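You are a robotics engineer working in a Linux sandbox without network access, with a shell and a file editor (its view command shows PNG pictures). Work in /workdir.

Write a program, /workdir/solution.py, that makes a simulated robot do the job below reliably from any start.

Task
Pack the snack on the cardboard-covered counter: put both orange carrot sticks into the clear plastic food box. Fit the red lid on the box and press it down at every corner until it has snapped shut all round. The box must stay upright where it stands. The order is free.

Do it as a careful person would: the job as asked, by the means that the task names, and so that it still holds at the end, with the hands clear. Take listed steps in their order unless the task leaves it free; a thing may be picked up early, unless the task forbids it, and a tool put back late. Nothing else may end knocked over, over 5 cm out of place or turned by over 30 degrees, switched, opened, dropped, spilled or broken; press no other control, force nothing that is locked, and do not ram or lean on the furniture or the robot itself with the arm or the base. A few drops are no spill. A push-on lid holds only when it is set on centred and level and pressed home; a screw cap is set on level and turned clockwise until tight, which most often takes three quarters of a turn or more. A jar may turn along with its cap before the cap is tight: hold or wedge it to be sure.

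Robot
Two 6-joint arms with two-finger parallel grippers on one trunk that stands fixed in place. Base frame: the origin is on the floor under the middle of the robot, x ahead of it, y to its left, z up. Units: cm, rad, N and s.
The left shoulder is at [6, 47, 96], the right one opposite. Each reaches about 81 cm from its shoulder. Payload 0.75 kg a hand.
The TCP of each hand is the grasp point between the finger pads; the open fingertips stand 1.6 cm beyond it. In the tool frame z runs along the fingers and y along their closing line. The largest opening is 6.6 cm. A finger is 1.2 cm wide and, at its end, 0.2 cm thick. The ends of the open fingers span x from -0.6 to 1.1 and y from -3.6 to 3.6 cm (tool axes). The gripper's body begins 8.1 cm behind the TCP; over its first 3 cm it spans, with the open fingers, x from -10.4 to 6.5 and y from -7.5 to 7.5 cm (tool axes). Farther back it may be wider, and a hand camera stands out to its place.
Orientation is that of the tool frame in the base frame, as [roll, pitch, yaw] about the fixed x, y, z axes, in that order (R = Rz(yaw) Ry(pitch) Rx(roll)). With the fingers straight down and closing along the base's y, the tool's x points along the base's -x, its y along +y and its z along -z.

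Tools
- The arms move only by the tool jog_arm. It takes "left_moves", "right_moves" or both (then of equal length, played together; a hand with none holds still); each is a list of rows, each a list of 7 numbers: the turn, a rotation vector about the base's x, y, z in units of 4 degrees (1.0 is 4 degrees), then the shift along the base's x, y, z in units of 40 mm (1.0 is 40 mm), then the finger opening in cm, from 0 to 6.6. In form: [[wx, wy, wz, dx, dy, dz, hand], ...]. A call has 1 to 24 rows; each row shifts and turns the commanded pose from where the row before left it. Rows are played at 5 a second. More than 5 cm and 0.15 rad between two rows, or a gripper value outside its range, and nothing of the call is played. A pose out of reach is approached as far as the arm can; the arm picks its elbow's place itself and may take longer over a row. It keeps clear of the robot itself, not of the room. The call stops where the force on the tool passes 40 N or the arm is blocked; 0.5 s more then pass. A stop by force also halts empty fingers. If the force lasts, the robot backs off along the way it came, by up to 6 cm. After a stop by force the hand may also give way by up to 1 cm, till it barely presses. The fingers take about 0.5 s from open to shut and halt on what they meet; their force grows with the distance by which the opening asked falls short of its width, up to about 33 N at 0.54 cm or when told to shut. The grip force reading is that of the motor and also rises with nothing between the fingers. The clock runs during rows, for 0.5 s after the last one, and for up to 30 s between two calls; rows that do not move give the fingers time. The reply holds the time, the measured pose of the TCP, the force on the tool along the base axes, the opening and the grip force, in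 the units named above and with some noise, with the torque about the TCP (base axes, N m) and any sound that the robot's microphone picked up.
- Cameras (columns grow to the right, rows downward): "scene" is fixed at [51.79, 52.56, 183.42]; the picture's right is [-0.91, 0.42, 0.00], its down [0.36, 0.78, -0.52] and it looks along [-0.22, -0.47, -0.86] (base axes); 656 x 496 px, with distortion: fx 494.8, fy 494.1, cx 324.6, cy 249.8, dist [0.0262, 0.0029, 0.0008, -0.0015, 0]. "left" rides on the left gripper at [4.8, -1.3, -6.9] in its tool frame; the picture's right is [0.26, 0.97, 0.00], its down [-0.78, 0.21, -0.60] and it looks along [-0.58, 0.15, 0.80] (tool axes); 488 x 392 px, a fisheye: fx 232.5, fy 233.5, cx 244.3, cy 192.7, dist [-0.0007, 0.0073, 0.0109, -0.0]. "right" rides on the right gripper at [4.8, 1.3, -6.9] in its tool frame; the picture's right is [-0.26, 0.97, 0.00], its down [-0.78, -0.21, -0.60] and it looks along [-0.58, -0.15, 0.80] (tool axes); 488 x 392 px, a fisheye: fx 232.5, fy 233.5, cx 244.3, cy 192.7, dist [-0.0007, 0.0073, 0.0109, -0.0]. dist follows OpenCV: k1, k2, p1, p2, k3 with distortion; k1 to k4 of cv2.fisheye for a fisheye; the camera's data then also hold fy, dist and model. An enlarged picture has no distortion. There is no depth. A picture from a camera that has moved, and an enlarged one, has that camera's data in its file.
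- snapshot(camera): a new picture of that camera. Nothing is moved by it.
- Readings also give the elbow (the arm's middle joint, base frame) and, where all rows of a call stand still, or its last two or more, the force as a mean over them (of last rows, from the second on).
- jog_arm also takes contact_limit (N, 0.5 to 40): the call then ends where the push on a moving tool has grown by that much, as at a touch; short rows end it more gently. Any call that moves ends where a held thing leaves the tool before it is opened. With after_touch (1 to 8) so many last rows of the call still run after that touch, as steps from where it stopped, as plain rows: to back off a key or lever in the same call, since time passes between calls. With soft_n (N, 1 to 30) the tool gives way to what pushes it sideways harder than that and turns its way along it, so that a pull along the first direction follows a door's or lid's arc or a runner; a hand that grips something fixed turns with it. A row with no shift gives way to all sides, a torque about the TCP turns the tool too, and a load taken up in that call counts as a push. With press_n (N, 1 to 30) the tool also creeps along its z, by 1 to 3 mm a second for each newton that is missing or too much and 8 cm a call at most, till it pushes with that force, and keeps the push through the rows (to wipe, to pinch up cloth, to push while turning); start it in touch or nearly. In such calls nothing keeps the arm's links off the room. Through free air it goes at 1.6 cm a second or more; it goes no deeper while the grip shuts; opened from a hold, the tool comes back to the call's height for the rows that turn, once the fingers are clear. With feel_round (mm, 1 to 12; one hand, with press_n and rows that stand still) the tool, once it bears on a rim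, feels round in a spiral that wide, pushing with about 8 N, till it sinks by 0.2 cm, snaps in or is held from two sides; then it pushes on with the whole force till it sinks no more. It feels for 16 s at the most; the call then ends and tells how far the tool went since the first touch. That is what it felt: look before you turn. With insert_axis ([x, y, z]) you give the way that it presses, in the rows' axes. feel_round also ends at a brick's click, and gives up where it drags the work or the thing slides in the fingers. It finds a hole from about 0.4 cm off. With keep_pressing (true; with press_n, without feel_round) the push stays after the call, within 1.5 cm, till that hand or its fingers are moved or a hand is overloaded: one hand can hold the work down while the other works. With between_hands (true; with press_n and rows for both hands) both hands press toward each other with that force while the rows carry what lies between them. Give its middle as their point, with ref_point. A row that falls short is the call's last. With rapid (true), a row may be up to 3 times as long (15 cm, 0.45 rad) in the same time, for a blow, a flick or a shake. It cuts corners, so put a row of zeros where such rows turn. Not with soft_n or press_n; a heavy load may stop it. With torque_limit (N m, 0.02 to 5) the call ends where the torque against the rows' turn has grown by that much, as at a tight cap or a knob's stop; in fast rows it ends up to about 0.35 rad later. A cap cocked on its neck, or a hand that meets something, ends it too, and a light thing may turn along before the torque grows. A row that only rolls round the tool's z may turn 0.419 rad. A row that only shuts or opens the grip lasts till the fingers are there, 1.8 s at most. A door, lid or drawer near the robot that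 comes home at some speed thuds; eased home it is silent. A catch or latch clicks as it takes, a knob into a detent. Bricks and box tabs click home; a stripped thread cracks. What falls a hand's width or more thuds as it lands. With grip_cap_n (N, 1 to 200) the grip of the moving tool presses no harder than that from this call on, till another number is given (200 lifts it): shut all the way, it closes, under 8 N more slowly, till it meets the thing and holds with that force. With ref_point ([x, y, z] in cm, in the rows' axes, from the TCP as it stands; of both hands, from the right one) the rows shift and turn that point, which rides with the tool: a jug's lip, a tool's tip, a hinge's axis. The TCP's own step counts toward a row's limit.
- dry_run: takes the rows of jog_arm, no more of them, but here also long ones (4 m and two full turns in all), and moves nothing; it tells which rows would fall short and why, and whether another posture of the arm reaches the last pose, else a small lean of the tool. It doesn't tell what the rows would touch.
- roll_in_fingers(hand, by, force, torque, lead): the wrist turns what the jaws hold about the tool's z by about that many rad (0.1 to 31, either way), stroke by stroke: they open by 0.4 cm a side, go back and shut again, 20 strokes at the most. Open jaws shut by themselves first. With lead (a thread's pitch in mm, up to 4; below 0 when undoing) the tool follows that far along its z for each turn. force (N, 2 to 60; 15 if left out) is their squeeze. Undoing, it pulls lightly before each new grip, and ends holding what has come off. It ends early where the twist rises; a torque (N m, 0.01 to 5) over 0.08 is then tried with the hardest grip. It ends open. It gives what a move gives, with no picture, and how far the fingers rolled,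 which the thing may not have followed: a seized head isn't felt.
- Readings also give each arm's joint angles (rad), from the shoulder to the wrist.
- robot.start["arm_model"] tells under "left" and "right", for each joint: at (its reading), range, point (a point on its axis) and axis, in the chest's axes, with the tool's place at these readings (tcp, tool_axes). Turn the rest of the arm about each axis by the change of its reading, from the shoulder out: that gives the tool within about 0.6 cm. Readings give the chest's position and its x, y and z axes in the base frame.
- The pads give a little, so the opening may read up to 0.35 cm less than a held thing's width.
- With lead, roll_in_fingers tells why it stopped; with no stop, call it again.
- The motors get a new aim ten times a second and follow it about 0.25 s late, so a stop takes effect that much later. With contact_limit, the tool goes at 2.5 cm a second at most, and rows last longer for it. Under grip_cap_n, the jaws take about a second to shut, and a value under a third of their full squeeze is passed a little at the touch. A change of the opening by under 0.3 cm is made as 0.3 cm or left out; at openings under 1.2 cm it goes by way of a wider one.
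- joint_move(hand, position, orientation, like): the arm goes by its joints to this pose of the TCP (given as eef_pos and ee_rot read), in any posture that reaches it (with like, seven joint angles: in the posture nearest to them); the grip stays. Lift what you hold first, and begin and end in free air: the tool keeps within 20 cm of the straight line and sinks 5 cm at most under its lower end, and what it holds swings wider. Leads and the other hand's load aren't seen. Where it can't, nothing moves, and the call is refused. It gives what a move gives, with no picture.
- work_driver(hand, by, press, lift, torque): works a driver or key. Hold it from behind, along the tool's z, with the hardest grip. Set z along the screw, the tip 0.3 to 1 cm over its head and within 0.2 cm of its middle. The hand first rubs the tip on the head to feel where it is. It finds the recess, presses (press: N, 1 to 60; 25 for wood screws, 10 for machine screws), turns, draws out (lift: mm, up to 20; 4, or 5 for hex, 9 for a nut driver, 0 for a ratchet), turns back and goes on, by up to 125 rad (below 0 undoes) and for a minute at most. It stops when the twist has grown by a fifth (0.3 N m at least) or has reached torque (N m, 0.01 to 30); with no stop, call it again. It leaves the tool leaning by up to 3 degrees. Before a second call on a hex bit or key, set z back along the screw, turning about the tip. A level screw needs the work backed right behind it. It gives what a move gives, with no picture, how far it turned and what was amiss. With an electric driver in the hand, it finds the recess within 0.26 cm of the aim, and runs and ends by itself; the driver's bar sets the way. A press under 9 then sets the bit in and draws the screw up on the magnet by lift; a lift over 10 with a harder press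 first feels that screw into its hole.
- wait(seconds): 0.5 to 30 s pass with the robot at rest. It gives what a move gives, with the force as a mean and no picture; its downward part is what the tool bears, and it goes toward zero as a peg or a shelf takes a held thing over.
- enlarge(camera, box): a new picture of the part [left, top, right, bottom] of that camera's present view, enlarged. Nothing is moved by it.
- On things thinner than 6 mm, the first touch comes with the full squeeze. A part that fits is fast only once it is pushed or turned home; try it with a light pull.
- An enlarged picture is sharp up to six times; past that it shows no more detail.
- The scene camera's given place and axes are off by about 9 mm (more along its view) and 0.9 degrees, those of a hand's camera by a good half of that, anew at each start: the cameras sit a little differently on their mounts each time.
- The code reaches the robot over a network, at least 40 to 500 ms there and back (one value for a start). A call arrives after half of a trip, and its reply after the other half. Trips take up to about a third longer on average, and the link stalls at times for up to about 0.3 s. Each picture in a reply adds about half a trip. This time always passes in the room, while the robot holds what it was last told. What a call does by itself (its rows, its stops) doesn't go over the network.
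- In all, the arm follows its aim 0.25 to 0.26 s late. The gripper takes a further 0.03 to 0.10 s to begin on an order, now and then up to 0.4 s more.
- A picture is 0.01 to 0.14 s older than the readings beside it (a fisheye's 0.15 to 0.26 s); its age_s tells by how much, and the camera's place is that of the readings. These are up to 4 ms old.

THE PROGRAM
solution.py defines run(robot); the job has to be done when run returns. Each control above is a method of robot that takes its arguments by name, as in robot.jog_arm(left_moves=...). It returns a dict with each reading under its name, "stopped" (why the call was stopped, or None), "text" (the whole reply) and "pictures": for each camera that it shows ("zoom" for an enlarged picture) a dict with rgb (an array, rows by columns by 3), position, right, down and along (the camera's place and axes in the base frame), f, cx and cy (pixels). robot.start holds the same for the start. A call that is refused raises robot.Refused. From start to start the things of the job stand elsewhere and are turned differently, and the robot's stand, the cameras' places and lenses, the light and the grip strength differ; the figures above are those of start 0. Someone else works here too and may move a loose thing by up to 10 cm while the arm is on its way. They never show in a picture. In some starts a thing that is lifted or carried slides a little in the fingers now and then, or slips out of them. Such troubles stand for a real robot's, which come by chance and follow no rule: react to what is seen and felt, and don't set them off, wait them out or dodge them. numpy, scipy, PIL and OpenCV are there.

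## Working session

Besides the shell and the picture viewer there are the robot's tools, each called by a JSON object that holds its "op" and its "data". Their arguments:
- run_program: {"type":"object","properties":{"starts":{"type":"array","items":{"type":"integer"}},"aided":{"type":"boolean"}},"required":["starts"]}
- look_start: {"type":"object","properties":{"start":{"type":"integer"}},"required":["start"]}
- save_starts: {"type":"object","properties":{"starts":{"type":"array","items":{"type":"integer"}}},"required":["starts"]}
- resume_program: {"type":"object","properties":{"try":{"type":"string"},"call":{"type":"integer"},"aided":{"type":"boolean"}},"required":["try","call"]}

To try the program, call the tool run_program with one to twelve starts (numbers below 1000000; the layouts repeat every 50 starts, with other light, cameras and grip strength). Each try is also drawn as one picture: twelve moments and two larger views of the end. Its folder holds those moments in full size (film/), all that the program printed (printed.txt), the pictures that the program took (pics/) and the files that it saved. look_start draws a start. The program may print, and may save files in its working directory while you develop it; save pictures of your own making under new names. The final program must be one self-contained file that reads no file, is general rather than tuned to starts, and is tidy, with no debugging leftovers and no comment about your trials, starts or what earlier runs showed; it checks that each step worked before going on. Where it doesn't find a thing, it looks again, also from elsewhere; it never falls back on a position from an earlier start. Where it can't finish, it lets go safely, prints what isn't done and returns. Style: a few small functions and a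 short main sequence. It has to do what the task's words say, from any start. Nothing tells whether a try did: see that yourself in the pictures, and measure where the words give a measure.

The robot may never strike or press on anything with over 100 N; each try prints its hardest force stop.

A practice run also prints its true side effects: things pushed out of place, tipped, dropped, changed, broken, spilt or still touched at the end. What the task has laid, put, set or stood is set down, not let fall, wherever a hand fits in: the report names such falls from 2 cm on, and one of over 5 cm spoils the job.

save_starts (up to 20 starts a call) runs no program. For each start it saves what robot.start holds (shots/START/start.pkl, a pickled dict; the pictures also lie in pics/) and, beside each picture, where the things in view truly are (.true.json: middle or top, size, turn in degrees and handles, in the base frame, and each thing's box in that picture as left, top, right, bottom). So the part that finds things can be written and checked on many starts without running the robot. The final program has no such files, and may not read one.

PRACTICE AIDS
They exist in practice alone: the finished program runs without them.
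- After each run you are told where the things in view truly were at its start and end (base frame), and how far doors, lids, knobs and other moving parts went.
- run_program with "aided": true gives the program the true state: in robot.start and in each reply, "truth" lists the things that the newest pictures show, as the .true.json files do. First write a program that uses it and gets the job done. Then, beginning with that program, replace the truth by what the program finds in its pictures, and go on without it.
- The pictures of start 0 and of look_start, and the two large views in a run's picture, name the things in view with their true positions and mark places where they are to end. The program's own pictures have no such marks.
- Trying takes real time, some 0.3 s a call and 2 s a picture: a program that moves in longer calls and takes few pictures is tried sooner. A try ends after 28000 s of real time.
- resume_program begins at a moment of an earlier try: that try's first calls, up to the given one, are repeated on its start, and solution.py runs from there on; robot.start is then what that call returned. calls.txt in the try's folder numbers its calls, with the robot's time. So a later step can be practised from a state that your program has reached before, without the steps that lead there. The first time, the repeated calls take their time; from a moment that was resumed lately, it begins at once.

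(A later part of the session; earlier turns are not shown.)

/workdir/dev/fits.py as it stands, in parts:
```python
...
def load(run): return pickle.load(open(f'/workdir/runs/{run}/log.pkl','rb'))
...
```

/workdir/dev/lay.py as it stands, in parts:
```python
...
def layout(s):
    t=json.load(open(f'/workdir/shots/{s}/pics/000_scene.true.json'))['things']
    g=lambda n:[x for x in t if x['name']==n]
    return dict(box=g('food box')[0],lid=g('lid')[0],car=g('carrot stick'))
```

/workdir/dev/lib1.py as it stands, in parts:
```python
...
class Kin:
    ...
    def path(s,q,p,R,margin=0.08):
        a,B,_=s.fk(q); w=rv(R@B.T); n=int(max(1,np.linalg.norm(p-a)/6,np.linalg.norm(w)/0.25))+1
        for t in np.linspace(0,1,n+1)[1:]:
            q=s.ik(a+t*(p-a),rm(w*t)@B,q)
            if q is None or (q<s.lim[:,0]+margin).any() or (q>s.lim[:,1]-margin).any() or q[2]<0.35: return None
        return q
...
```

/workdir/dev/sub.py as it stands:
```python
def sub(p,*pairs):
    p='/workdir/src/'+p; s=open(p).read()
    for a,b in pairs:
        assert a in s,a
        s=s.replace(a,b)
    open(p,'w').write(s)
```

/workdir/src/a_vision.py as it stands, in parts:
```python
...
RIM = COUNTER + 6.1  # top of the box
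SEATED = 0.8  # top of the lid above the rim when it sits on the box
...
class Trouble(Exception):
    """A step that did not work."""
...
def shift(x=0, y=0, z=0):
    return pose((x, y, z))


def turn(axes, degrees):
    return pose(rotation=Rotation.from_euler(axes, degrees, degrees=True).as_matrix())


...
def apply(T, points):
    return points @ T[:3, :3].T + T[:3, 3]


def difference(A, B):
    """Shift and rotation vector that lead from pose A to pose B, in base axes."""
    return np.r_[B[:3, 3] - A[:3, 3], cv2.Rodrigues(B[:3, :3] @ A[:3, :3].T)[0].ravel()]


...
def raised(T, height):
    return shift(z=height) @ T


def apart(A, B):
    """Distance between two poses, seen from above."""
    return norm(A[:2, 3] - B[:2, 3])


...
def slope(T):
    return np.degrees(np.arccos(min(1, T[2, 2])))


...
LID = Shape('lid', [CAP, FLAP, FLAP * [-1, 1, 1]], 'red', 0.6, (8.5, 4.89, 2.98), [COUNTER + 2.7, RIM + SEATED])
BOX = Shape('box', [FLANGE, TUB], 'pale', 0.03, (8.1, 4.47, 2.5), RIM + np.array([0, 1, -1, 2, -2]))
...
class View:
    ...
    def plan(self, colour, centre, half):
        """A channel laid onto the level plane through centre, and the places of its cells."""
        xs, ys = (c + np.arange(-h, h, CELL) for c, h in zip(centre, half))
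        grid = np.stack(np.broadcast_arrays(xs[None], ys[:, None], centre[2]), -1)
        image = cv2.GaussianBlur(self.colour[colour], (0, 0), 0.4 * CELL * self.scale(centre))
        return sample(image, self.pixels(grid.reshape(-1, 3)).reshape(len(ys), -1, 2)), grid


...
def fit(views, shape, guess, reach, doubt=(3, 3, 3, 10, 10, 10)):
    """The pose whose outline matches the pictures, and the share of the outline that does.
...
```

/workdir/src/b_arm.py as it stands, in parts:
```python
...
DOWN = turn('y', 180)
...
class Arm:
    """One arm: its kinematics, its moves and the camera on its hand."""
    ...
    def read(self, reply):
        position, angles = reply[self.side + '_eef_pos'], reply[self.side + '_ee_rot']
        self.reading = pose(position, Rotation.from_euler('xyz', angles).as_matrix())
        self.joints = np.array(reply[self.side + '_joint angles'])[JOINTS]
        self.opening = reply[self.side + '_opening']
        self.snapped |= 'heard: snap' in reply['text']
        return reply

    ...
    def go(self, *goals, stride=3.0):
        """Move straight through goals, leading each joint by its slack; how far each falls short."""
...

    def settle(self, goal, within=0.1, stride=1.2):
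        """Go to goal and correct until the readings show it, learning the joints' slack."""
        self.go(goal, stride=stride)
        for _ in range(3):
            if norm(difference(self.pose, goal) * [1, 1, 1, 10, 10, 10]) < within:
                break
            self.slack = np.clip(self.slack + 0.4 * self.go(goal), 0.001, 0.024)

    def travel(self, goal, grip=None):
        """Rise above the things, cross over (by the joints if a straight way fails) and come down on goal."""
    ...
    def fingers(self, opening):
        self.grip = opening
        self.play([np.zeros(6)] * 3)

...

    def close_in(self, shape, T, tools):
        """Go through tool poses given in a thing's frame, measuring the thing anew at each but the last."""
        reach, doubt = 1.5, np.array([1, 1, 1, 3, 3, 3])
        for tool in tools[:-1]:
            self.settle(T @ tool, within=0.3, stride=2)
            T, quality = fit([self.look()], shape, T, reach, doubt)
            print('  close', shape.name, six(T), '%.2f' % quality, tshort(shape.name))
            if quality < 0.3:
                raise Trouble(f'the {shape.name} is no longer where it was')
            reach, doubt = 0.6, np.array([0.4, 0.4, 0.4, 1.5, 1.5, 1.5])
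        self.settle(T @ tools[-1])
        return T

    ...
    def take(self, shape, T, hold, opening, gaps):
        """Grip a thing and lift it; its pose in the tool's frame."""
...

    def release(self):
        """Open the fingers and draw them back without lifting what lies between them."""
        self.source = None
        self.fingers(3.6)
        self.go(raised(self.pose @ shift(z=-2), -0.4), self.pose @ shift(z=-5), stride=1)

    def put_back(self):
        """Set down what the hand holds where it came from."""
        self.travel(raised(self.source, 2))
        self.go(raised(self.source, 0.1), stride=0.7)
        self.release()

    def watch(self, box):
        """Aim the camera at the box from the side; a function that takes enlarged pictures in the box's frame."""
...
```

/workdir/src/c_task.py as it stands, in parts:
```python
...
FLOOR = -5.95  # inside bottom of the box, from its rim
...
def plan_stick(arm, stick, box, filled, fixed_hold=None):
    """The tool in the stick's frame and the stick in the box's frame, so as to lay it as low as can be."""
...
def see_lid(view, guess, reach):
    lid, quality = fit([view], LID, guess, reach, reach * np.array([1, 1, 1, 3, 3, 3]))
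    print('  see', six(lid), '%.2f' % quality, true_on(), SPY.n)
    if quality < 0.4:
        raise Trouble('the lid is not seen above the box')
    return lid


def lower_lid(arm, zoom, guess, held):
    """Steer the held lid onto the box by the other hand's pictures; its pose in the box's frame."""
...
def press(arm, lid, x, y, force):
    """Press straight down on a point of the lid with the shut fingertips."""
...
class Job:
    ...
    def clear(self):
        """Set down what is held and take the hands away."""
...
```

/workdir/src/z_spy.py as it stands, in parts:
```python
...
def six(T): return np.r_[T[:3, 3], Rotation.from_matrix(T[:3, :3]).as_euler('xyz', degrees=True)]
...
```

```bash
cd /workdir; cat src/c_task.py; cat src/z_spy.py; cat build.sh
```

```text
# ---------------------------------------------------------------- plans

FLOOR = -5.95  # inside bottom of the box, from its rim


def room_around(box, points):
    """How far points keep from the box."""
    p = apply(inv(box), points)
    return np.maximum(outside(p, *BOX.size), p[:, 2])


def room_within(p):
    """How far points in the box's frame that reach into it keep from its walls."""
    wall = outside(p, 7.55, 3.95, 2) - 0.09 * np.minimum(p[:, 2], 0)
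    return np.maximum(-wall, p[:, 2] + 0.5 * np.maximum(wall - 1.5, 0))


def plan_stick(arm, stick, box, filled, fixed_hold=None):
    """The tool in the stick's frame and the stick in the box's frame, so as to lay it as low as can be."""
    def poses(x, ends):
        along, roll, pitch, u, v, height, *angles = x
        hold = (shift(along, 0, 0.02 * abs(roll) + 0.008 * abs(pitch) - 0.85) @ turn('XYZ', (roll, pitch, ends[0]))
                @ DOWN @ shift(-0.5, 0, -TIP))
        laid = shift(u, v, FLOOR + 0.55 + height) @ turn('ZYX', np.add(angles, [ends[1], 0, 0])) @ shift(z=0.55)
        return hold if fixed_hold is None else fixed_hold, laid

    def misfit(x, ends):
        hold, laid = poses(x, ends)
        pick, place = stick @ hold, box @ laid @ hold
        body = apply(pick, BODY)
        taking = np.r_[57.6 - arm.stretch(pick), 4 - abs(x[0]), room_around(box, apply(pick, HAND)) - 1,
                       body[:, 2] - COUNTER - np.clip(body[:, 0] - stick[0, 3] + 6, 2, 6)]
        laying = np.r_[57.9 - arm.stretch(place), 59.6 - arm.stretch(raised(place, 6 - x[5])), 3.5 - x[5],
                       room_within(apply(laid @ hold, HAND)) - 0.7, room_within(apply(laid, STICK[::5])) - 0.6,
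                       apply(laid @ hold, HAND)[:, 2] - FLOOR - 1.1 * filled, apply(laid, STICK[::5])[:, 2] - FLOOR + 0.1]
        return np.r_[x / scales, 10 * np.minimum(np.r_[taking * (fixed_hold is None), laying], 0)]

    scales, plans = np.array([4, 5, 30, 2, 2, 0.4, 15, 25, 25]), []
    for ends in product((0, 180) if fixed_hold is None else [0], (0, 180)):
        result = least_squares(misfit, 0.1 * scales, method='lm', x_scale=scales, max_nfev=600, args=[ends])
        hold, laid = poses(result.x, ends)
        joints, misses = zip(arm.posture(stick @ hold), arm.posture(box @ laid @ hold))
        if max(misses) < 0.6 and result.fun[len(scales):].min() > -8:
            plans.append((result.cost + 10 * sum(misses) + 0.2 * sum(q[5] ** 2 for q in joints), hold, laid))
            print('  stick plan %.1f' % plans[-1][0], result.x, result.fun[9:].min() / 10)
    if not plans:
        raise Trouble(f'the {arm.side} arm finds no way to lay the carrot stick in the box')
    return min(plans, key=lambda plan: plan[0])[1:]


def lid_hold(swing, along, flip):
    """The tool in the lid's frame, pinching its -y side between the rim's top and the skirt's lower edge."""
    return (shift(along, -3.7, 0) @ turn('x', 53) @ DOWN @ shift(0, -0.95, 0.55 - 0.5 * abs(np.sin(np.radians(swing))))
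            @ turn('YZ', (swing, flip)) @ shift(-0.5, 0, -TIP))


def plan_lid(arm, lid, goal, box):
    """The plainest way to move the lid to goal: both poses, turned end for end as needed, and the hold."""
    ways = product((0, 10, -10, 20, -20, 28, -28), (0, 2, -2, 3.5, -3.5), (180, 0), (0, 180), (0, 180))
    for swing, along, flip, *ends in sorted(ways, key=lambda way: abs(way[0]) / 5 + abs(way[1]) + (way[2] == 0)):
        hold, start, end = lid_hold(swing, along, flip), lid @ turn('z', ends[0]), goal @ turn('z', ends[1])
        tools = [start @ hold, start @ hold @ shift(z=-5), end @ hold, raised(end @ hold, 5)]
        if (max(map(arm.stretch, tools)) < 58.2 and all(room_around(box, apply(T, BODY)).min() > 2 for T in tools)
                and arm.reaches(*tools)):
            print('  lid plan', swing, along, flip, ends)
            return start, end, hold
    raise Trouble(f'the {arm.side} arm finds no way to hold the lid')


# ---------------------------------------------------------------- steps

def sticks_in(view, box):
    """The orange area in the box, counted in carrot sticks."""
    orange, cells = view.plan('orange', raised(box, FLOOR + 0.6)[:3, 3], (9, 9))
    return np.sum((orange > 0.5) & (outside(apply(inv(box), cells), *BOX.size) < 0)) * CELL ** 2 / 14


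def lay_stick(arm, stick, box, filled):
    """Pick up a carrot stick and lay it on the bottom of the box."""
    hold, laid = plan_stick(arm, stick, box, filled)
    hold = inv(arm.take(CARROT, stick, hold, 2.8, (8, 2.5, 0)))
    arm.face(pose(box[:3, 3], (box @ laid @ hold)[:3, :3]), 24)
    box = arm.locate(BOX, box)
    hold, laid = plan_stick(arm, stick, box, filled, inv(arm.measure_held(CARROT, hold)))
    arm.travel(box @ raised(laid @ hold, 9))
    arm.close_in(BOX, box, [raised(laid @ hold, height) for height in (9, 0)])
    print('  laid', arm.opening, tshort('carrot stick'), tshort('food box'))
    if arm.opening < 0.6:
        raise Trouble('the carrot stick has slipped out of the fingers')
    arm.source = None
    arm.fingers(2.1)
    print('  opened', tshort('carrot stick'), tshort('food box'))
    arm.go(raised(arm.pose, 8), stride=1.5)


def see_lid(view, guess, reach):
    lid, quality = fit([view], LID, guess, reach, reach * np.array([1, 1, 1, 3, 3, 3]))
    print('  see', six(lid), '%.2f' % quality, true_on(), SPY.n)
    if quality < 0.4:
        raise Trouble('the lid is not seen above the box')
    return lid


def lower_lid(arm, zoom, guess, held):
    """Steer the held lid onto the box by the other hand's pictures; its pose in the box's frame."""
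    view = zoom()
    lid = see_lid(view, guess, 2.5)
    for height, within in ((4.5, 0.5), (3.2, 0.14), (2.2, 0.14), (SEATED, np.inf)):
        box, quality = fit([view], BOX, np.eye(4), 1, (1, 1, 0.02, 0.1, 0.1, 5))
        print('  box', six(box), '%.2f' % quality)
        for _ in range(6):
            before = arm.pose @ held
            arm.settle(before @ inv(lid) @ shift(z=height) @ inv(held), within=0.08, stride=0.7)
            view = zoom()
            lid = see_lid(view, lid @ inv(before) @ arm.pose @ held, 0.8)
            if norm(difference(lid, shift(z=height)) * [1, 1, 0.4, 4, 4, 6]) < within:
                break
    return lid


def press(arm, lid, x, y, force):
    """Press straight down on a point of the lid with the shut fingertips."""
    tip = shift(-1, 0, -TIP)
    tool = arm.tipped(arm.leaning(apply(lid, np.array([x, y, 0])), 15), tip) @ tip
    arm.travel(raised(tool, 5), 0)
    lid = arm.close_in(LID, lid, [raised(inv(lid) @ tool, height) for height in (5, 0.6)])
    arm.play([np.zeros(6)] * 12, press_n=force, insert_axis=[0, 0, -1])
    print('  pressed', x, y, six(inv(lid) @ arm.pose @ shift(1, 0, TIP)), SPY.last[arm.side + '_force'], tshort('lid'), tshort('food box'))
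    arm.go(raised(arm.pose, 5), stride=1.5)
    return lid


class Job:
    """The steps of the job, and what is known so far."""

    def __init__(self, robot):
        self.robot, self.arms = robot, [Arm(robot, 'left'), Arm(robot, 'right')]
        self.box = self.witness = None  # the box, and the arm that last measured it
        self.lid = self.lid_spot = None  # the lid once it is on the box, and where it lay before
        self.packed = 0

    def call(self, T):
        """The arm that is nearer to T, and the other one, which makes way."""
        arm, other = sorted(self.arms, key=lambda arm: norm(T[:3, 3] - arm.shoulder))
        other.park()
        return arm

    def overviews(self):
        """Pictures of the work area: from the fixed camera, then from both hands."""
        for arm in self.arms:
            arm.park()
        yield View(self.robot.snapshot(camera='scene')['pictures']['scene'])
        for y in (12, -12, 35, -35):
            arm = self.call(shift(y=y))
            arm.face(arm.leaning(np.array([42, y, COUNTER]), 0), 36, OPEN)
            yield arm.look()

    def guesses(self, shape):
        if shape is BOX and self.box is not None:
            yield self.box
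        for view in self.overviews():
            yield from [level(T) for T, quality in sightings(view, shape, (42, 4), (22, 46)) if quality > 0.25][:4]

    def find(self, shape, wanted=lambda T: True):
        """Look for a thing and measure it from close by; the arm that did, and the thing's pose."""
        for guess in filter(wanted, self.guesses(shape)):
            try:
                arm = self.call(guess)
                print('find', shape.name, six(guess), arm.side, SPY.n, SPY.t)
                if shape is not BOX and arm is not self.witness and not self.on_box(guess):
                    self.box, self.witness = arm.examine(BOX, self.box), arm
                T = arm.examine(shape, guess, wanted)
                print('  found', six(T), tshort(shape.name), 'skew', six(pose(rotation=arm.skew))[3:])
                return arm, T
            except Trouble as trouble:
                print('!', trouble)
        raise Trouble(f'no {shape.name} is found')

    def on_box(self, T):
        return outside(apply(inv(self.box), T[:3, 3]), *BOX.size) < 0

    def pack_stick(self):
        """Put one carrot stick into the box; True once both are seen in it."""
        self.witness, self.box = self.find(BOX)
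        seen = sticks_in(self.witness.look(), self.box)
        print('! sticks seen %.2f' % seen, self.packed, SPY.t)
        if seen > (0.8 if self.packed >= 2 else 1.7):
            return True
        arm, stick = self.find(CARROT, lambda T: not self.on_box(T))
        lay_stick(arm, stick, self.box, seen > 0.3 or self.packed > 0)
        self.packed += 1
        return False

    def seat_lid(self):
        """Set the lid on the box; a lid that lies on it askew is first taken off again."""
        arm, lid = self.find(LID)
        if self.on_box(lid) and self.lid_spot is not None:
            lid, spot, hold = plan_lid(arm, lid, self.lid_spot, self.box)
            held = arm.take(LID, lid, hold, 3.2, (6, 2.5, 1, 0))
            arm.source = spot @ inv(held)
            raise Trouble('the lid did not sit right')
        self.lid_spot = level(lid)
        lid, goal, hold = plan_lid(arm, lid, raised(self.box, SEATED), self.box)
        zoom = self.arms[arm is self.arms[0]].watch(raised(goal, -SEATED))
        held = arm.take(LID, lid, hold, 3.2, (6, 2.5, 1, 0))
        arm.travel(raised(goal, 5) @ inv(held))
        lid = lower_lid(arm, zoom, shift(z=SEATED) @ inv(goal) @ arm.pose @ held, held)
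        arm.release()
        lid = see_lid(zoom(), lid, 1)
        if lid[2, 3] > SEATED + 0.45 or slope(lid) > 3.5:
            raise Trouble('the lid does not sit level on the box')
        self.lid = goal

    def shut_lid(self):
        """Press the lid until it snaps, then at every corner."""
        arm = self.call(self.lid)
        lid = arm.examine(LID, self.lid)
        for force in (12, 18, 25):
            if not arm.snapped:
                lid = press(arm, lid, 0, 0, force)
        if not arm.snapped:
            self.lid = None
            raise Trouble('the lid does not snap')
        for x, y in ((1, 1), (-1, -1), (1, -1), (-1, 1)):
            lid = press(arm, lid, 5.6 * x, 2.2 * y, 12)

    def close_box(self):
        if self.lid is None:
            self.seat_lid()
        self.shut_lid()
        return True

    def clear(self):
        """Set down what is held and take the hands away."""
        for arm in self.arms * 2:
            try:
                if arm.source is not None and arm.opening > 0.6:
                    arm.put_back()
                elif lifted(arm.pose)[2, 3] > arm.pose[2, 3] + 1:
                    arm.go(arm.pose @ shift(z=-4), stride=1.5)
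                arm.source = None
                arm.park()
            except (Trouble, self.robot.Refused) as trouble:
                print('!', trouble)

    def persist(self, step, tries=8):
        """Repeat a step until it tells that it is done."""
        for _ in range(tries):
            try:
                if step():
                    return True
            except (Trouble, self.robot.Refused) as trouble:
                print('!', trouble, SPY.n, SPY.t)
                self.clear()
        return False


def run(robot):
    job = Job(robot)
    if not job.persist(job.pack_stick, 5):
        print('! Not done: the carrot sticks are not both in the box, and the lid is not on.')
    elif not job.persist(job.close_box, 3):
        print('! Not done: the carrot sticks are in the box, but the lid is not shut.')
    job.clear()
    print('! end', SPY.n, SPY.t)


# ---- development harness
import pickle, sys, re, traceback, time
np.set_printoptions(precision=2, suppress=True, linewidth=220)
LOG = []
def six(T): return np.r_[T[:3, 3], Rotation.from_matrix(T[:3, :3]).as_euler('xyz', degrees=True)]
class Spy:
    def __init__(s, robot): s.robot = robot; s.start = robot.start; s.Refused = robot.Refused; s.last = robot.start; s.n = 0; s.t = 0; s.seen = {}; LOG.append(('call', 'start', {}, robot.start)); global SPY; SPY = s
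    def __getattr__(s, name):
        def call(**k):
            r = getattr(s.robot, name)(**k); s.n += 1; s.last = r; s.t = r.get('t', s.t); LOG.append(('call', name, k, r))
            extra = [l for l in r['text'].split('\n') if l and not re.match(r'(t:|left|right|chest|stops so|picture|truth)', l)]
            if extra and name not in ('snapshot', 'enlarge'): print('   >>', s.n, r['t'], extra)
            return r
        return call
def truth(name):
    return [x for x in SPY.last.get('truth', []) if x['name'] == name]
def tpose(t, shape): return shift(*t['centre'][:2], t['centre'][2] + t['size'][2] / 2) @ turn('z', t['yaw'])
def tshort(name): return [(*t['centre'], t['yaw'], t['tilt']) for t in truth({'box': 'food box'}.get(name, name))]
def true_on():
    b, l = truth('food box'), truth('lid')
    if not b or not l: return ''
    p = apply(inv(shift(*b[0]['centre'][:2], RIM) @ turn('z', b[0]['yaw'])), np.add(l[0]['centre'], [0, 0, .9]))
    return 'true %s %g tilt %g' % (p, (l[0]['yaw'] - b[0]['yaw'] + 90) % 180 - 90, l[0]['tilt'])
_fit = fit
def fit(views, shape, guess, reach, doubt=(3, 3, 3, 10, 10, 10)):
    T, q = _fit(views, shape, guess, reach, doubt)
    LOG.append(('fit', shape.colour, dict(pictures=[v.picture for v in views], poses=[v.pose.copy() for v in views], guess=guess, reach=reach, doubt=doubt, n=SPY.n, truth=SPY.last.get('truth')), (T, q)))
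    return T, q
_run = run
def run(robot):
    out = sys.stdout; sys.stdout = open('out.txt', 'w')
    try: _run(Spy(robot))
    except Exception: traceback.print_exc(file=sys.stdout); print('CRASH', file=out)
    finally:
        pickle.dump(LOG, open('log.pkl', 'wb')); sys.stdout.close(); sys.stdout = out
        print(''.join(l for l in open('out.txt') if l.startswith('!')), end='')
cd /workdir; cat src/a_vision.py src/b_arm.py src/c_task.py src/z_spy.py > solution.py; python3 -c "import solution"
```

```bash
cd /workdir; ls runs | tail -30; cat dev/o.sh dev/sub.py dev/calls.py dev/zz.py dev/ff.py; cat dev/fake.py; cat dev/t19.py
```

```text
012_start1
012_start10
012_start11
012_start2
012_start3
012_start4
012_start5
012_start6
012_start7
012_start8
012_start9
013_start10
014_start0
014_start1
014_start11
014_start12
014_start2
014_start3
014_start4
014_start5
014_start6
014_start7
014_start8
014_start9
015_start10
016_start10
017_start10
017_start2
017_start20
017_start4
# o.sh RUN from-pattern : compact view of a log
grep -v "sight \|stick plan" /workdir/runs/$1/out.txt | sed 's/  */ /g; s/\[ /[/g; s/ \]/]/g; s/, /,/g; s/carrot stick/car/; s/(the readings.*//' | cut -c1-${2:-170}
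def sub(p,*pairs):
    p='/workdir/src/'+p; s=open(p).read()
    for a,b in pairs:
        assert a in s,a
        s=s.replace(a,b)
    open(p,'w').write(s)
from fits import *
L=[e for e in load(sys.argv[1]) if e[0]=='call']; a,b=int(sys.argv[2]),int(sys.argv[3]); sides=sys.argv[4:] or ['left']
for i in range(a,min(b+1,len(L))):
    _,name,k,r=L[i]
    if 'left_eef_pos' not in r: print(i,name); continue
    n=len(k.get('left_moves',k.get('right_moves',[])))
    print(i,name[:3],n,r['t'],*[f"{s[0]} {np.array(r[s+'_eef_pos'])} {np.array(r[s+'_joint angles'])[[0,1,3,4,5,6]]} F{np.array(r[s+'_force']).round()} o{r[s+'_opening']}" for s in sides],[' '.join(map(str,(t['name'][:1],*t['centre'],int(t['yaw']),t['tilt']))) for t in r.get('truth',[]) if t['name'] in ('food box','lid')] if len(sys.argv)<6 else '',r['stopped'] or '')
from fits import *
ims=[]
for a in sys.argv[2:]:
    run,ns=a.split(':'); L=[e for e in load(run) if e[0]=='call']
    for n in ns.split(','):
        p=list(L[int(n)][3]['pictures'].values())[0]; im=np.ascontiguousarray(p['rgb'][:,:,::-1]); im=cv2.resize(im,(440,int(440*im.shape[0]/im.shape[1])),interpolation=cv2.INTER_AREA)
        cv2.putText(im,run[-7:]+' '+n,(5,18),0,.55,(0,255,255),2); ims.append(im)
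c=int(sys.argv[1]); h=max(i.shape[0] for i in ims); M=np.zeros((h*((len(ims)+c-1)//c),440*c,3),np.uint8)
for k,i in enumerate(ims): M[k//c*h:k//c*h+i.shape[0],k%c*440:k%c*440+440]=i
cv2.imwrite('/workdir/v/a.png',M)
from fits import *
ims=[]
for a in sys.argv[2:]:
    run,ns=a.split(':'); F=[e for e in load(run) if e[0]=='fit']
    for n in ns.split(','):
        e=F[int(n)]; v=views(e)[0]; ims.append(draw(v,[(SH[e[1]],e[3][0])],440/v.picture['rgb'].shape[1],f'{run[-7:]} {n} n{e[2]["n"]} q{e[3][1]:.2f}'))
c=int(sys.argv[1]); h=max(i.shape[0] for i in ims); M=np.zeros((h*((len(ims)+c-1)//c),440*c,3),np.uint8)
for k,i in enumerate(ims): M[k//c*h:k//c*h+i.shape[0],k%c*440:k%c*440+i.shape[1]]=i
cv2.imwrite('/workdir/v/a.png',M)
"""kinematic stand-in, only to catch coding errors"""
import pickle,sys,json,numpy as np,os,time
sys.path.insert(0,'/workdir')
import solution as S
class Fake:
    class Refused(Exception): pass
    def __init__(s,n):
        s.start=pickle.load(open(f'/workdir/shots/{n}/start.pkl','rb')); s.start['truth']=s.T=json.load(open(f'/workdir/shots/{n}/pics/000_scene.true.json'))['things']; s.r=dict(s.start); s.r['t']=0
        if hasattr(S,'Spy'): S.Spy(s)
        s.A={k:S.Arm(s,k) for k in('left','right')}; s.shut=0
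        for A in s.A.values(): A.limits[[2,4],0]=.03,-1.8
    def jog_arm(s,**k):
        s.r=dict(s.r); s.r['text']='heard: snap' if 'press_n' in k else ''; s.r['t']+=.5
        for side,A in s.A.items():
            for row in k.get(side+'_moves',[]):
                v=np.r_[np.array(row[3:6])*4,np.radians(row[:3])*4]; assert np.linalg.norm(v[:3])<5 and np.linalg.norm(v[3:])<.15; s.r['t']+=.2
                A.reading=S.moved(A.reading,v); A.joints,m=A.solve(A.reading,A.joints,0)
                if m>1: print('! miss',m,A.joints)
                s.shut+=row[6]==2.1 and s.r[side+'_opening']<2
                s.r[side+'_eef_pos']=A.reading[:3,3]; s.r[side+'_ee_rot']=S.Rotation.from_matrix(A.reading[:3,:3]).as_euler('xyz'); s.r[side+'_joint angles']=np.insert(A.joints,2,0); s.r[side+'_opening']=max(row[6],1.1 if s.shut<2 else 1.9)
        return s.r
    def snapshot(s,**k): return dict(pictures=s.start['pictures'],text='')
    def enlarge(s,**k): return dict(pictures=dict(zoom=s.start['pictures']['scene']),text='')
    def wait(s,**k): return s.r
if __name__=='__main__':
    os.chdir('/tmp'); F=Fake(int(sys.argv[1]))
    def sight(v,sh,mid,half):
        L=[t for t in F.T if t['name']=={'box':'food box'}.get(sh.name,sh.name)]
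        if sh is S.CARROT: L=L[F.shut:]
        return [(S.shift(*t['centre'][:2],t['centre'][2]+t['size'][2]/2)@S.turn('z',t['yaw']),.9) for t in L] if not(sh is S.LID and abs(mid[1]-L[0]['centre'][1])>10 and half[0]<20) else [(S.shift(*mid,98.4)@S.turn('z',[t for t in F.T if t['name']=='food box'][0]['yaw']),.9)]
    S.sightings=sight; S.sticks_in=lambda v,b:F.shut
    if hasattr(S,'_fit'): S._fit=lambda v,sh,g,r,d:(g,1.)
    else: S.fit=lambda v,sh,g,r,d=0:(g,1.)
    t=time.time(); S.run(F); o=open('out.txt').read(); print(o[o.index('Traceback'):] if 'Traceback' in o else '',time.time()-t)
import sys,pickle,time; sys.path[:0]=['/tmp','/workdir/dev']
from plan import *; from lay import layout
np.set_printoptions(precision=1,suppress=True,linewidth=220)
class R: start=pickle.load(open('/workdir/shots/0/start.pkl','rb'))
L,Rr=Arm(R,'left'),Arm(R,'right')
def tp(t,top): return shift(*t['centre'][:2],top)@turn('z',t['yaw'])
for s in range(40):
    l=layout(s); box=tp(l['box'],RIM)
    if sys.argv[1]=='c':
      for k,c in enumerate(l['car']):
        t=time.time(); p=plan_stick(L,tp(c,92.6),box,k)
        print(s,k,'%.1f'%p[0],p[3],'%.2f'%p[4].min(),np.array(p[5]).max().round(2),'%.1fs'%(time.time()-t))
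    else:
        t=time.time(); print(s,end='')
        try: plan_lid(Rr,tp(l['lid'],94.2),box)
        except Trouble as e: print(e)
        if time.time()-t>3: print('   %.0fs'%(time.time()-t))
```

```bash
cd /workdir/dev; cat > /tmp/ed.py <<'EOF'
import sys; sys.path.insert(0,'/workdir/dev')
from sub import sub
sub('b_arm.py',
('''    def settle(self, goal, within=0.1, stride=1.2):''','''    def settle(self, goal, within=0.1, stride=1.2, corrections=3):'''),
('''        for _ in range(3):
            if norm(difference(self.pose, goal)''','''        for _ in range(corrections):
            if norm(difference(self.pose, goal)'''),
('''    def close_in(self, shape, T, tools):
        """Go through tool poses given in a thing's frame, measuring the thing anew at each but the last."""
        reach, doubt = 1.5, np.array([1, 1, 1, 3, 3, 3])
''','''    def close_in(self, shape, T, tools, doubt=(1, 1, 1, 3, 3, 3)):
        """Go through tool poses given in a thing's frame, measuring the thing anew at each but the last."""
        reach = 1.5 * doubt[0]
'''),
('''            reach, doubt = 0.6, np.array([0.4, 0.4, 0.4, 1.5, 1.5, 1.5])
''','''            reach, doubt = 0.6, (0.4, 0.4, 0.4, 1.5, 1.5, 1.5)
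'''),
('''    def release(self):''','''    def release(self, opening):'''),
('''        self.fingers(3.6)
''','''        self.fingers(opening)
'''),
('''        self.go(raised(self.source, 0.1), stride=0.7)
        self.release()''','''        self.settle(raised(self.source, 2))
        self.go(raised(self.source, 0.3), stride=0.7)
        self.release(3.6)'''),
)
s=open('/workdir/src/c_task.py').read()
a=s.index('def lower_lid'); b=s.index('def press(')
s=s[:a]+'''def hook_lid(arm, zoom, box, held):
    """Steer the held lid onto the box by the other hand's pictures; its pose in the box's frame."""
    way = hooking(arm, box)
    arm.travel(box @ raised(way[0], 1.4) @ inv(held))
    view = zoom()
    lid = see_lid(view, inv(box) @ arm.pose @ held, 2.5)
    seen, quality = fit([view], BOX, np.eye(4), 0.6, (0.3, 0.3, 0.02, 0.1, 0.1, 1))
    print('  box', six(seen), '%.2f' % quality)
    if quality < 0.33 or apart(seen, np.eye(4)) > 0.3:
        raise Trouble('the box is no longer where it was')
    for goal, within in zip(way, (0.4, 0.16, np.inf, np.inf, np.inf)):
        print('  goal', six(goal))
        for _ in range(6):
            before = arm.pose @ held
            arm.settle(before @ inv(lid) @ goal @ inv(held), 0.08, 0.7, corrections=3 if within < 1 else 1)
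            lid = see_lid(zoom(), lid @ inv(before) @ arm.pose @ held, 0.8)
            if norm(difference(lid, goal) * [1, 1, 0.4, 4, 4, 6]) < within:
                break
        if norm(difference(lid, goal) * [1, 1, 1, 8, 8, 8]) > 1:
            raise Trouble('the lid has caught on the box')
    return lid


'''+s[b:]
open('/workdir/src/c_task.py','w').write(s)
sub('c_task.py',
('''def plan_lid(arm, lid, goal, box):
    """The plainest way to move the lid to goal: both poses, turned end for end as needed, and the hold."""
''','''def hooking(arm, box):
    """The lid's way onto the box, in the box's frame: tilted, it is hooked over one end, then over the far side."""
    end = np.sign(apply(inv(box), arm.shoulder)[0])
    stages = (0.5, 0.45, 4.6, 5), (0.5, 0.45, 3, 5), (-0.35, 0.45, 3, 5), (-0.2, 0.45, 2.1, 0), (-0.15, -0.3, 1.75, 0)
    return [shift(end * x, y, z) @ turn('xy', (-10, end * dip)) for x, y, z, dip in stages]


def plan_lid(arm, lid, goal, box):
    """The plainest way to move the lid to goal: both poses, turned end for end as needed, and the hold."""
'''),
('''        tools = [start @ hold, start @ hold @ shift(z=-5), end @ hold, raised(end @ hold, 5)]
''','''        way = hooking(arm, end)
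        tools = [start @ hold, start @ hold @ shift(z=-5), end @ way[0] @ hold, end @ way[-1] @ hold]
'''),
('''        lid, goal, hold = plan_lid(arm, lid, raised(self.box, SEATED), self.box)
        zoom = self.arms[arm is self.arms[0]].watch(raised(goal, -SEATED))
        held = arm.take(LID, lid, hold, 3.2, (6, 2.5, 1, 0))
        arm.travel(raised(goal, 5) @ inv(held))
        lid = lower_lid(arm, zoom, shift(z=SEATED) @ inv(goal) @ arm.pose @ held, held)
        arm.release()
        lid = see_lid(zoom(), lid, 1)
        if lid[2, 3] > SEATED + 0.45 or slope(lid) > 3.5:
            raise Trouble('the lid does not sit level on the box')
        self.lid = goal
''','''        lid, box, hold = plan_lid(arm, lid, self.box, self.box)
        zoom = self.arms[arm is self.arms[0]].watch(box)
        hook_lid(arm, zoom, box, arm.take(LID, lid, hold, 3.2, (6, 2.5, 1, 0)))
        arm.release(4.3)
        lid = see_lid(zoom(), shift(z=SEATED + 0.3), 1.2)
        if lid[2, 3] > SEATED + 0.45 or slope(lid) > 3.5:
            raise Trouble('the lid does not sit level on the box')
        self.lid = raised(box, SEATED)
'''),
('''(9, 0)])
''','''(9, 0)], (0.5, 0.5, 0.5, 0.5, 0.5, 0.7))
'''),
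('''4 - abs(x[0]), room''','''4 - abs(x[0]), 2.8 - abs(x[2]) / 10, room'''),
('''        """Set down what is held and take the hands away."""
''','''        """Set down what is held and take the hands away."""
        self.witness = None
'''),
)
EOF
python3 /tmp/ed.py; cd ..; sh build.sh; for s in 2 4 20; do python3 dev/fake.py $s; done
```

```text
! sticks seen 0.00 0 8.500000000000002
! sticks seen 1.00 1 60.80000000000026
! sticks seen 2.00 2 106.30000000000074
! end 194 202.3999999999981
 9.136356353759766
! sticks seen 0.00 0 7.100000000000003
! sticks seen 1.00 1 48.30000000000009
! sticks seen 2.00 2 77.70000000000036
! end 202 192.3999999999983
 6.404566049575806
! sticks seen 0.00 0 8.700000000000001
! sticks seen 1.00 1 53.20000000000015
! sticks seen 2.00 2 85.40000000000046
! end 201 195.6999999999983
 6.034109115600586
```

```bash
cd /workdir; python3 - <<'EOF'
import sys; sys.path.insert(0,'/workdir/dev')
from sub import sub
sub('c_task.py',
('''        way = hooking(arm, end)
        tools = [start @ hold, start @ hold @ shift(z=-5), end @ way[0] @ hold, end @ way[-1] @ hold]
''','''        tools = [start @ hold, start @ hold @ shift(z=-5), end @ hold, end @ hooking(arm, end)[0] @ hold]
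'''))
EOF
sh build.sh; cat src/a_vision.py src/b_arm.py src/c_task.py > /tmp/plan.py; cat > dev/t19.py <<'EOF'
import sys,pickle,time; sys.path[:0]=['/tmp','/workdir/dev']
from plan import *; from lay import layout
import plan
np.set_printoptions(precision=1,suppress=True,linewidth=220)
class R: start=pickle.load(open('/workdir/shots/0/start.pkl','rb'))
L,Rr=Arm(R,'left'),Arm(R,'right')
def tp(t,top): return shift(*t['centre'][:2],top)@turn('z',t['yaw'])
out=[]
plan.print=lambda *a: out.append(a)
for s in range(40):
    l=layout(s); box=tp(l['box'],RIM); out.clear()
    if sys.argv[1]=='c':
      r=[]
      for k,c in enumerate(l['car']):
        try:
            h,laid=plan_stick(L,tp(c,92.6),box,k); r.append('%.1f/%.0f'%((laid@shift(z=-.55))[2,3]-FLOOR-.55, slope(tp(c,92.6)@h@DOWN)))
        except Trouble as e: r.append('FAIL')
      print(s,*r,end=' | ')
    else:
        try: plan_lid(Rr,tp(l['lid'],94.2),box,box); print(s,*out[0][1:4],end=' | ')
        except Trouble as e: print(s,'FAIL',end=' | ')
EOF
python3 dev/t19.py l; echo; python3 dev/t19.py c
```

```text
0 0 0 180 | 1 0 0 0 | 2 0 0 180 | 3 0 0 180 | 4 0 0 180 | 5 0 2 180 | 6 0 0 180 | 7 0 0 180 | 8 0 -2 0 | 9 0 0 0 | 10 0 0 180 | 11 0 0 180 | 12 0 0 0 | 13 0 0 0 | 14 0 0 0 | 15 0 0 180 | 16 0 0 0 | 17 0 0 180 | 18 0 0 180 | 19 0 0 0 | 20 28 0 180 | 21 0 0 180 | 22 -10 -2 180 | 23 0 0 180 | 24 0 0 180 | 25 0 0 180 | 26 0 0 0 | 27 0 0 180 | 28 0 0 0 | 29 0 0 0 | 30 0 0 180 | 31 0 0 0 | 32 -10 -2 180 | 33 0 0 180 | 34 0 0 180 | 35 10 0 180 | 36 0 0 180 | 37 0 0 0 | 38 0 -2 0 | 39 0 0 180 | 
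0 -0.0/0 0.4/7 | 1 0.3/19 0.6/22 | 2 2.0/15 2.1/28 | 3 0.8/19 1.0/19 | 4 0.0/7 0.4/10 | 5 0.4/19 0.7/17 | 6 -0.0/0 0.5/5 | 7 0.0/6 0.5/5 | 8 -0.0/0 0.4/7 | 9 -0.0/0 0.5/3 | 10 0.1/12 0.5/25 | 11 0.0/6 0.4/12 | 12 -0.0/0 0.4/7 | 13 2.2/19 2.5/18 | 14 -0.0/0 0.5/7 | 15 0.1/11 0.4/12 | 16 0.5/7 0.7/12 | 17 -0.0/0 0.4/7 | 18 0.0/5 0.4/7 | 19 0.0/2 0.4/7 | 20 0.0/9 0.6/3 | 21 0.0/1 0.4/7 | 22 0.7/18 0.9/5 | 23 -0.0/0 0.4/7 | 24 -0.0/0 0.5/1 | 25 -0.0/0 0.5/6 | 26 0.3/19 0.7/18 | 27 0.8/28 0.8/18 | 28 0.0/3 0.4/6 | 29 0.3/18 0.7/5 | 30 0.1/10 0.4/12 | 31 0.0/2 0.4/7 | 32 0.5/14 0.6/23 | 33 0.4/19 0.6/28 | 34 0.0/6 0.7/17 | 35 0.0/14 0.5/2 | 36 0.1/13 0.4/15 | 37 0.1/2 0.6/8 | 38 0.1/7 0.5/7 | 39 0.0/7 0.4/10 | 
```

{"op": "run_program", "data": {"starts": [2,20,4,10], "aided": true}}

```text
start 2: the program ran to its end; ended at 411 s after 289 calls; force stops 0; side effects: none; picture: runs/018_start2/film.png
truly, at the start (base frame, cm): carrot stick middle [47.3, 23.0, 92.0], turned -162.0 degrees; food box middle [47.1, -8.4, 94.5], turned 79.0 degrees; carrot stick middle [32.9, 23.6, 92.0], turned 142.0 degrees; lid middle [36.0, -27.0, 93.3], turned -90.0 degrees; battery pack middle [56.9, 1.0, 94.1], turned -90.0 degrees; outer right hinge screw middle [59.7, 13.6, 94.6], slid to 0.0 (shut 0.0, open 1.2); inner right hinge screw middle [59.7, 18.4, 94.6], slid to 0.0 (shut 0.0, open 1.2); right door hinge middle [61.8, 16.0, 93.8], slid to -0.0 (shut 0.0, open 0.8)
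truly, at the end (base frame, cm): carrot stick middle [47.1, -5.1, 92.4], turned -93.0 degrees; food box middle [44.9, -5.4, 94.5], turned 90.0 degrees; carrot stick middle [44.5, -5.3, 92.4], turned 83.0 degrees; lid middle [34.0, -26.0, 93.3], turned 98.0 degrees; countertop sample middle [43.0, -68.5, 94.5], turned -90.0 degrees; countertop sample middle [43.0, -68.6, 92.5], turned -92.0 degrees
truly, parts that move: outer right hinge screw slides from 0 (shut) to 12 (open) mm: 0 at the start, 0 to 0 on the way, 0 at the end; inner right hinge screw slides from 0 (shut) to 12 (open) mm: 0 at the start, 0 to 0 on the way, 0 at the end; right door hinge slides from 0 (shut) to 8 (open) mm: -0 at the start, -0 to -0 on the way, -0 at the end; cordless driver trigger slides from 0 (shut) to 8 (open) mm: -0 at the start, -0 to -0 on the way, -0 at the end; driver bit turns from 0 (shut) to 360 (open) degrees: -0 at the start, -0 to -0 on the way, -0 at the end; inner left hinge screw slides from 0 (shut) to 12 (open) mm: 0 at the start, 0 to 0 on the way, 0 at the end; left door hinge slides from 0 (shut) to 8 (open) mm: -0 at the start, -0 to -0 on the way, -0 at the end; outer left hinge screw slides from 0 (shut) to 12 (open) mm: 0 at the start, 0 to 0 on the way, 0 at the end
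! sticks seen 0.00 0 17.0
! sticks seen 0.85 1 97.1
! sticks seen 1.77 2 175.9
! the lid does not sit level on the box 159 235.7
! the lid did not sit right 186 271.2
! the lid has caught on the box 277 388.0
! Not done: the carrot sticks are in the box, but the lid is not shut.
! end 289 411.2

start 20: the program ran to its end; ended at 534 s after 358 calls; force stops 0; side effects: none; picture: runs/018_start20/film.png
truly, at the start (base frame, cm): carrot stick middle [46.9, 25.9, 92.0], turned -146.0 degrees; food box middle [45.3, 4.3, 94.5], turned -123.0 degrees; carrot stick middle [37.6, 23.6, 92.0], turned -72.0 degrees; lid middle [36.0, -22.0, 93.3], turned -90.0 degrees; battery pack middle [56.9, 6.0, 94.1], turned -90.0 degrees; outer right hinge screw middle [59.7, 18.6, 94.6], slid to 0.0 (shut 0.0, open 1.2); inner right hinge screw middle [59.7, 23.4, 94.6], slid to 0.0 (shut 0.0, open 1.2); right door hinge middle [61.8, 21.0, 93.8], slid to -0.0 (shut 0.0, open 0.8)
truly, at the end (base frame, cm): carrot stick middle [41.5, 7.6, 92.4], turned 71.0 degrees; food box middle [42.7, 6.9, 94.5], turned -111.0 degrees; carrot stick middle [40.2, 7.4, 92.5], turned -109.0 degrees; countertop sample middle [43.0, -63.5, 94.5], turned -90.0 degrees; countertop sample middle [43.0, -63.6, 92.5], turned -92.0 degrees; countertop sample middle [43.1, -76.1, 94.5], turned -90.0 degrees; countertop sample middle [43.1, -76.2, 92.5], turned -87.0 degrees
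truly, parts that move: outer right hinge screw slides from 0 (shut) to 12 (open) mm: 0 at the start, 0 to 0 on the way, 0 at the end; inner right hinge screw slides from 0 (shut) to 12 (open) mm: 0 at the start, 0 to 0 on the way, 0 at the end; right door hinge slides from 0 (shut) to 8 (open) mm: -0 at the start, -0 to -0 on the way, -0 at the end; cordless driver trigger slides from 0 (shut) to 8 (open) mm: -0 at the start, -0 to -0 on the way, -0 at the end; driver bit turns from 0 (shut) to 360 (open) degrees: -0 at the start, -0 to -0 on the way, -0 at the end; driver direction switch turns from 0 (shut) to 50 (open) degrees: 0 at the start, 0 to 0 on the way, 0 at the end; left door hinge slides from 0 (shut) to 8 (open) mm: -0 at the start, -0 to -0 on the way, -0 at the end; outer left hinge screw slides from 0 (shut) to 12 (open) mm: 0 at the start, 0 to 0 on the way, 0 at the end
! sticks seen 0.00 0 17.0
! sticks seen 1.05 1 93.8
! sticks seen 1.39 2 165.6
! the lid has caught on the box 157 241.3
! the lid has caught on the box 218 325.3
! end 358 533.6

start 4: the program ran to its end; ended at 390 s after 230 calls; force stops 0; side effects: none; picture: runs/018_start4/film.png
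truly, at the start (base frame, cm): carrot stick middle [53.6, 32.0, 92.0], turned 76.0 degrees; food box middle [41.0, 0.3, 94.5], turned 151.0 degrees; carrot stick middle [34.8, 20.3, 92.0], turned -178.0 degrees; countertop sample middle [43.0, -63.5, 94.5], turned -90.0 degrees; countertop sample middle [43.0, -63.6, 92.5], turned -92.0 degrees; lid middle [36.0, -22.0, 93.3], turned -90.0 degrees; outer right hinge screw middle [59.7, 18.6, 94.6], slid to 0.0 (shut 0.0, open 1.2); inner right hinge screw middle [59.7, 23.4, 94.6], slid to 0.0 (shut 0.0, open 1.2); battery pack middle [56.9, 6.0, 94.1], turned -90.0 degrees; countertop sample middle [43.1, -76.1, 94.5], turned -90.0 degrees; right door hinge middle [61.8, 21.0, 93.8], slid to -0.0 (shut 0.0, open 0.8); countertop sample middle [43.1, -76.2, 92.5], turned -87.0 degrees; quartz offcut middle [67.0, -54.0, 92.5], turned -87.0 degrees
truly, at the end (base frame, cm): carrot stick middle [41.6, 0.0, 92.5], turned 149.0 degrees; food box middle [41.4, -0.4, 94.5], turned 147.0 degrees; carrot stick middle [40.6, -1.3, 92.4], turned 148.0 degrees; countertop sample middle [43.0, -63.5, 94.5], turned -90.0 degrees; countertop sample middle [43.0, -63.6, 92.5], turned -92.0 degrees; countertop sample middle [43.1, -76.1, 94.5], turned -90.0 degrees; countertop sample middle [43.1, -76.2, 92.5], turned -87.0 degrees
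truly, parts that move: outer right hinge screw slides from 0 (shut) to 12 (open) mm: 0 at the start, 0 to 0 on the way, 0 at the end; inner right hinge screw slides from 0 (shut) to 12 (open) mm: 0 at the start, 0 to 0 on the way, 0 at the end; right door hinge slides from 0 (shut) to 8 (open) mm: -0 at the start, -0 to -0 on the way, -0 at the end; cordless driver trigger slides from 0 (shut) to 8 (open) mm: -0 at the start, -0 to -0 on the way, -0 at the end; driver bit turns from 0 (shut) to 360 (open) degrees: -0 at the start, -0 to -0 on the way, -0 at the end; inner left hinge screw slides from 0 (shut) to 12 (open) mm: 0 at the start, 0 to 0 on the way, 0 at the end; outer left hinge screw slides from 0 (shut) to 12 (open) mm: 0 at the start, 0 to 0 on the way, 0 at the end; left door hinge slides from 0 (shut) to 8 (open) mm: -0 at the start, -0 to -0 on the way, -0 at the end
! sticks seen 0.00 0 17.8
! sticks seen 1.07 1 92.2
! sticks seen 2.20 2 174.4
! end 230 389.4

start 10: the program ran to its end; ended at 360 s after 233 calls; force stops 0; side effects: none; picture: runs/018_start10/film.png
truly, at the start (base frame, cm): carrot stick middle [50.4, 14.7, 92.0], turned -33.0 degrees; food box middle [40.8, -3.8, 94.5], turned -88.0 degrees; carrot stick middle [32.7, 19.2, 92.0], turned -138.0 degrees; lid middle [36.0, -27.0, 93.3], turned -90.0 degrees; battery pack middle [56.9, 1.0, 94.1], turned -90.0 degrees; outer right hinge screw middle [59.7, 13.6, 94.6], slid to 0.0 (shut 0.0, open 1.2); inner right hinge screw middle [59.7, 18.4, 94.6], slid to 0.0 (shut 0.0, open 1.2); right door hinge middle [61.8, 16.0, 93.8], slid to -0.0 (shut 0.0, open 0.8)
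truly, at the end (base frame, cm): carrot stick middle [40.3, -3.1, 93.5], turned -83.0 degrees; food box middle [40.1, -3.1, 94.5], turned -86.0 degrees; carrot stick middle [40.1, -3.0, 92.4], turned -90.0 degrees; countertop sample middle [43.0, -68.5, 94.5], turned -90.0 degrees; countertop sample middle [42.9, -68.6, 92.5], turned -93.0 degrees
truly, parts that move: outer right hinge screw slides from 0 (shut) to 12 (open) mm: 0 at the start, 0 to 0 on the way, 0 at the end; inner right hinge screw slides from 0 (shut) to 12 (open) mm: 0 at the start, 0 to 0 on the way, 0 at the end; right door hinge slides from 0 (shut) to 8 (open) mm: -0 at the start, -0 to -0 on the way, -0 at the end; cordless driver trigger slides from 0 (shut) to 8 (open) mm: -0 at the start, -0 to -0 on the way, -0 at the end; driver bit turns from 0 (shut) to 360 (open) degrees: -0 at the start, -0 to -0 on the way, -0 at the end; left door hinge slides from 0 (shut) to 8 (open) mm: -0 at the start, -0 to -0 on the way, -0 at the end; inner left hinge screw slides from 0 (shut) to 12 (open) mm: 0 at the start, 0 to 0 on the way, 0 at the end; outer left hinge screw slides from 0 (shut) to 12 (open) mm: 0 at the start, 0 to 0 on the way, 0 at the end
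! sticks seen 0.00 0 17.8
! sticks seen 0.94 1 102.2
! sticks seen 1.48 2 182.4
! end 233 359.9
```

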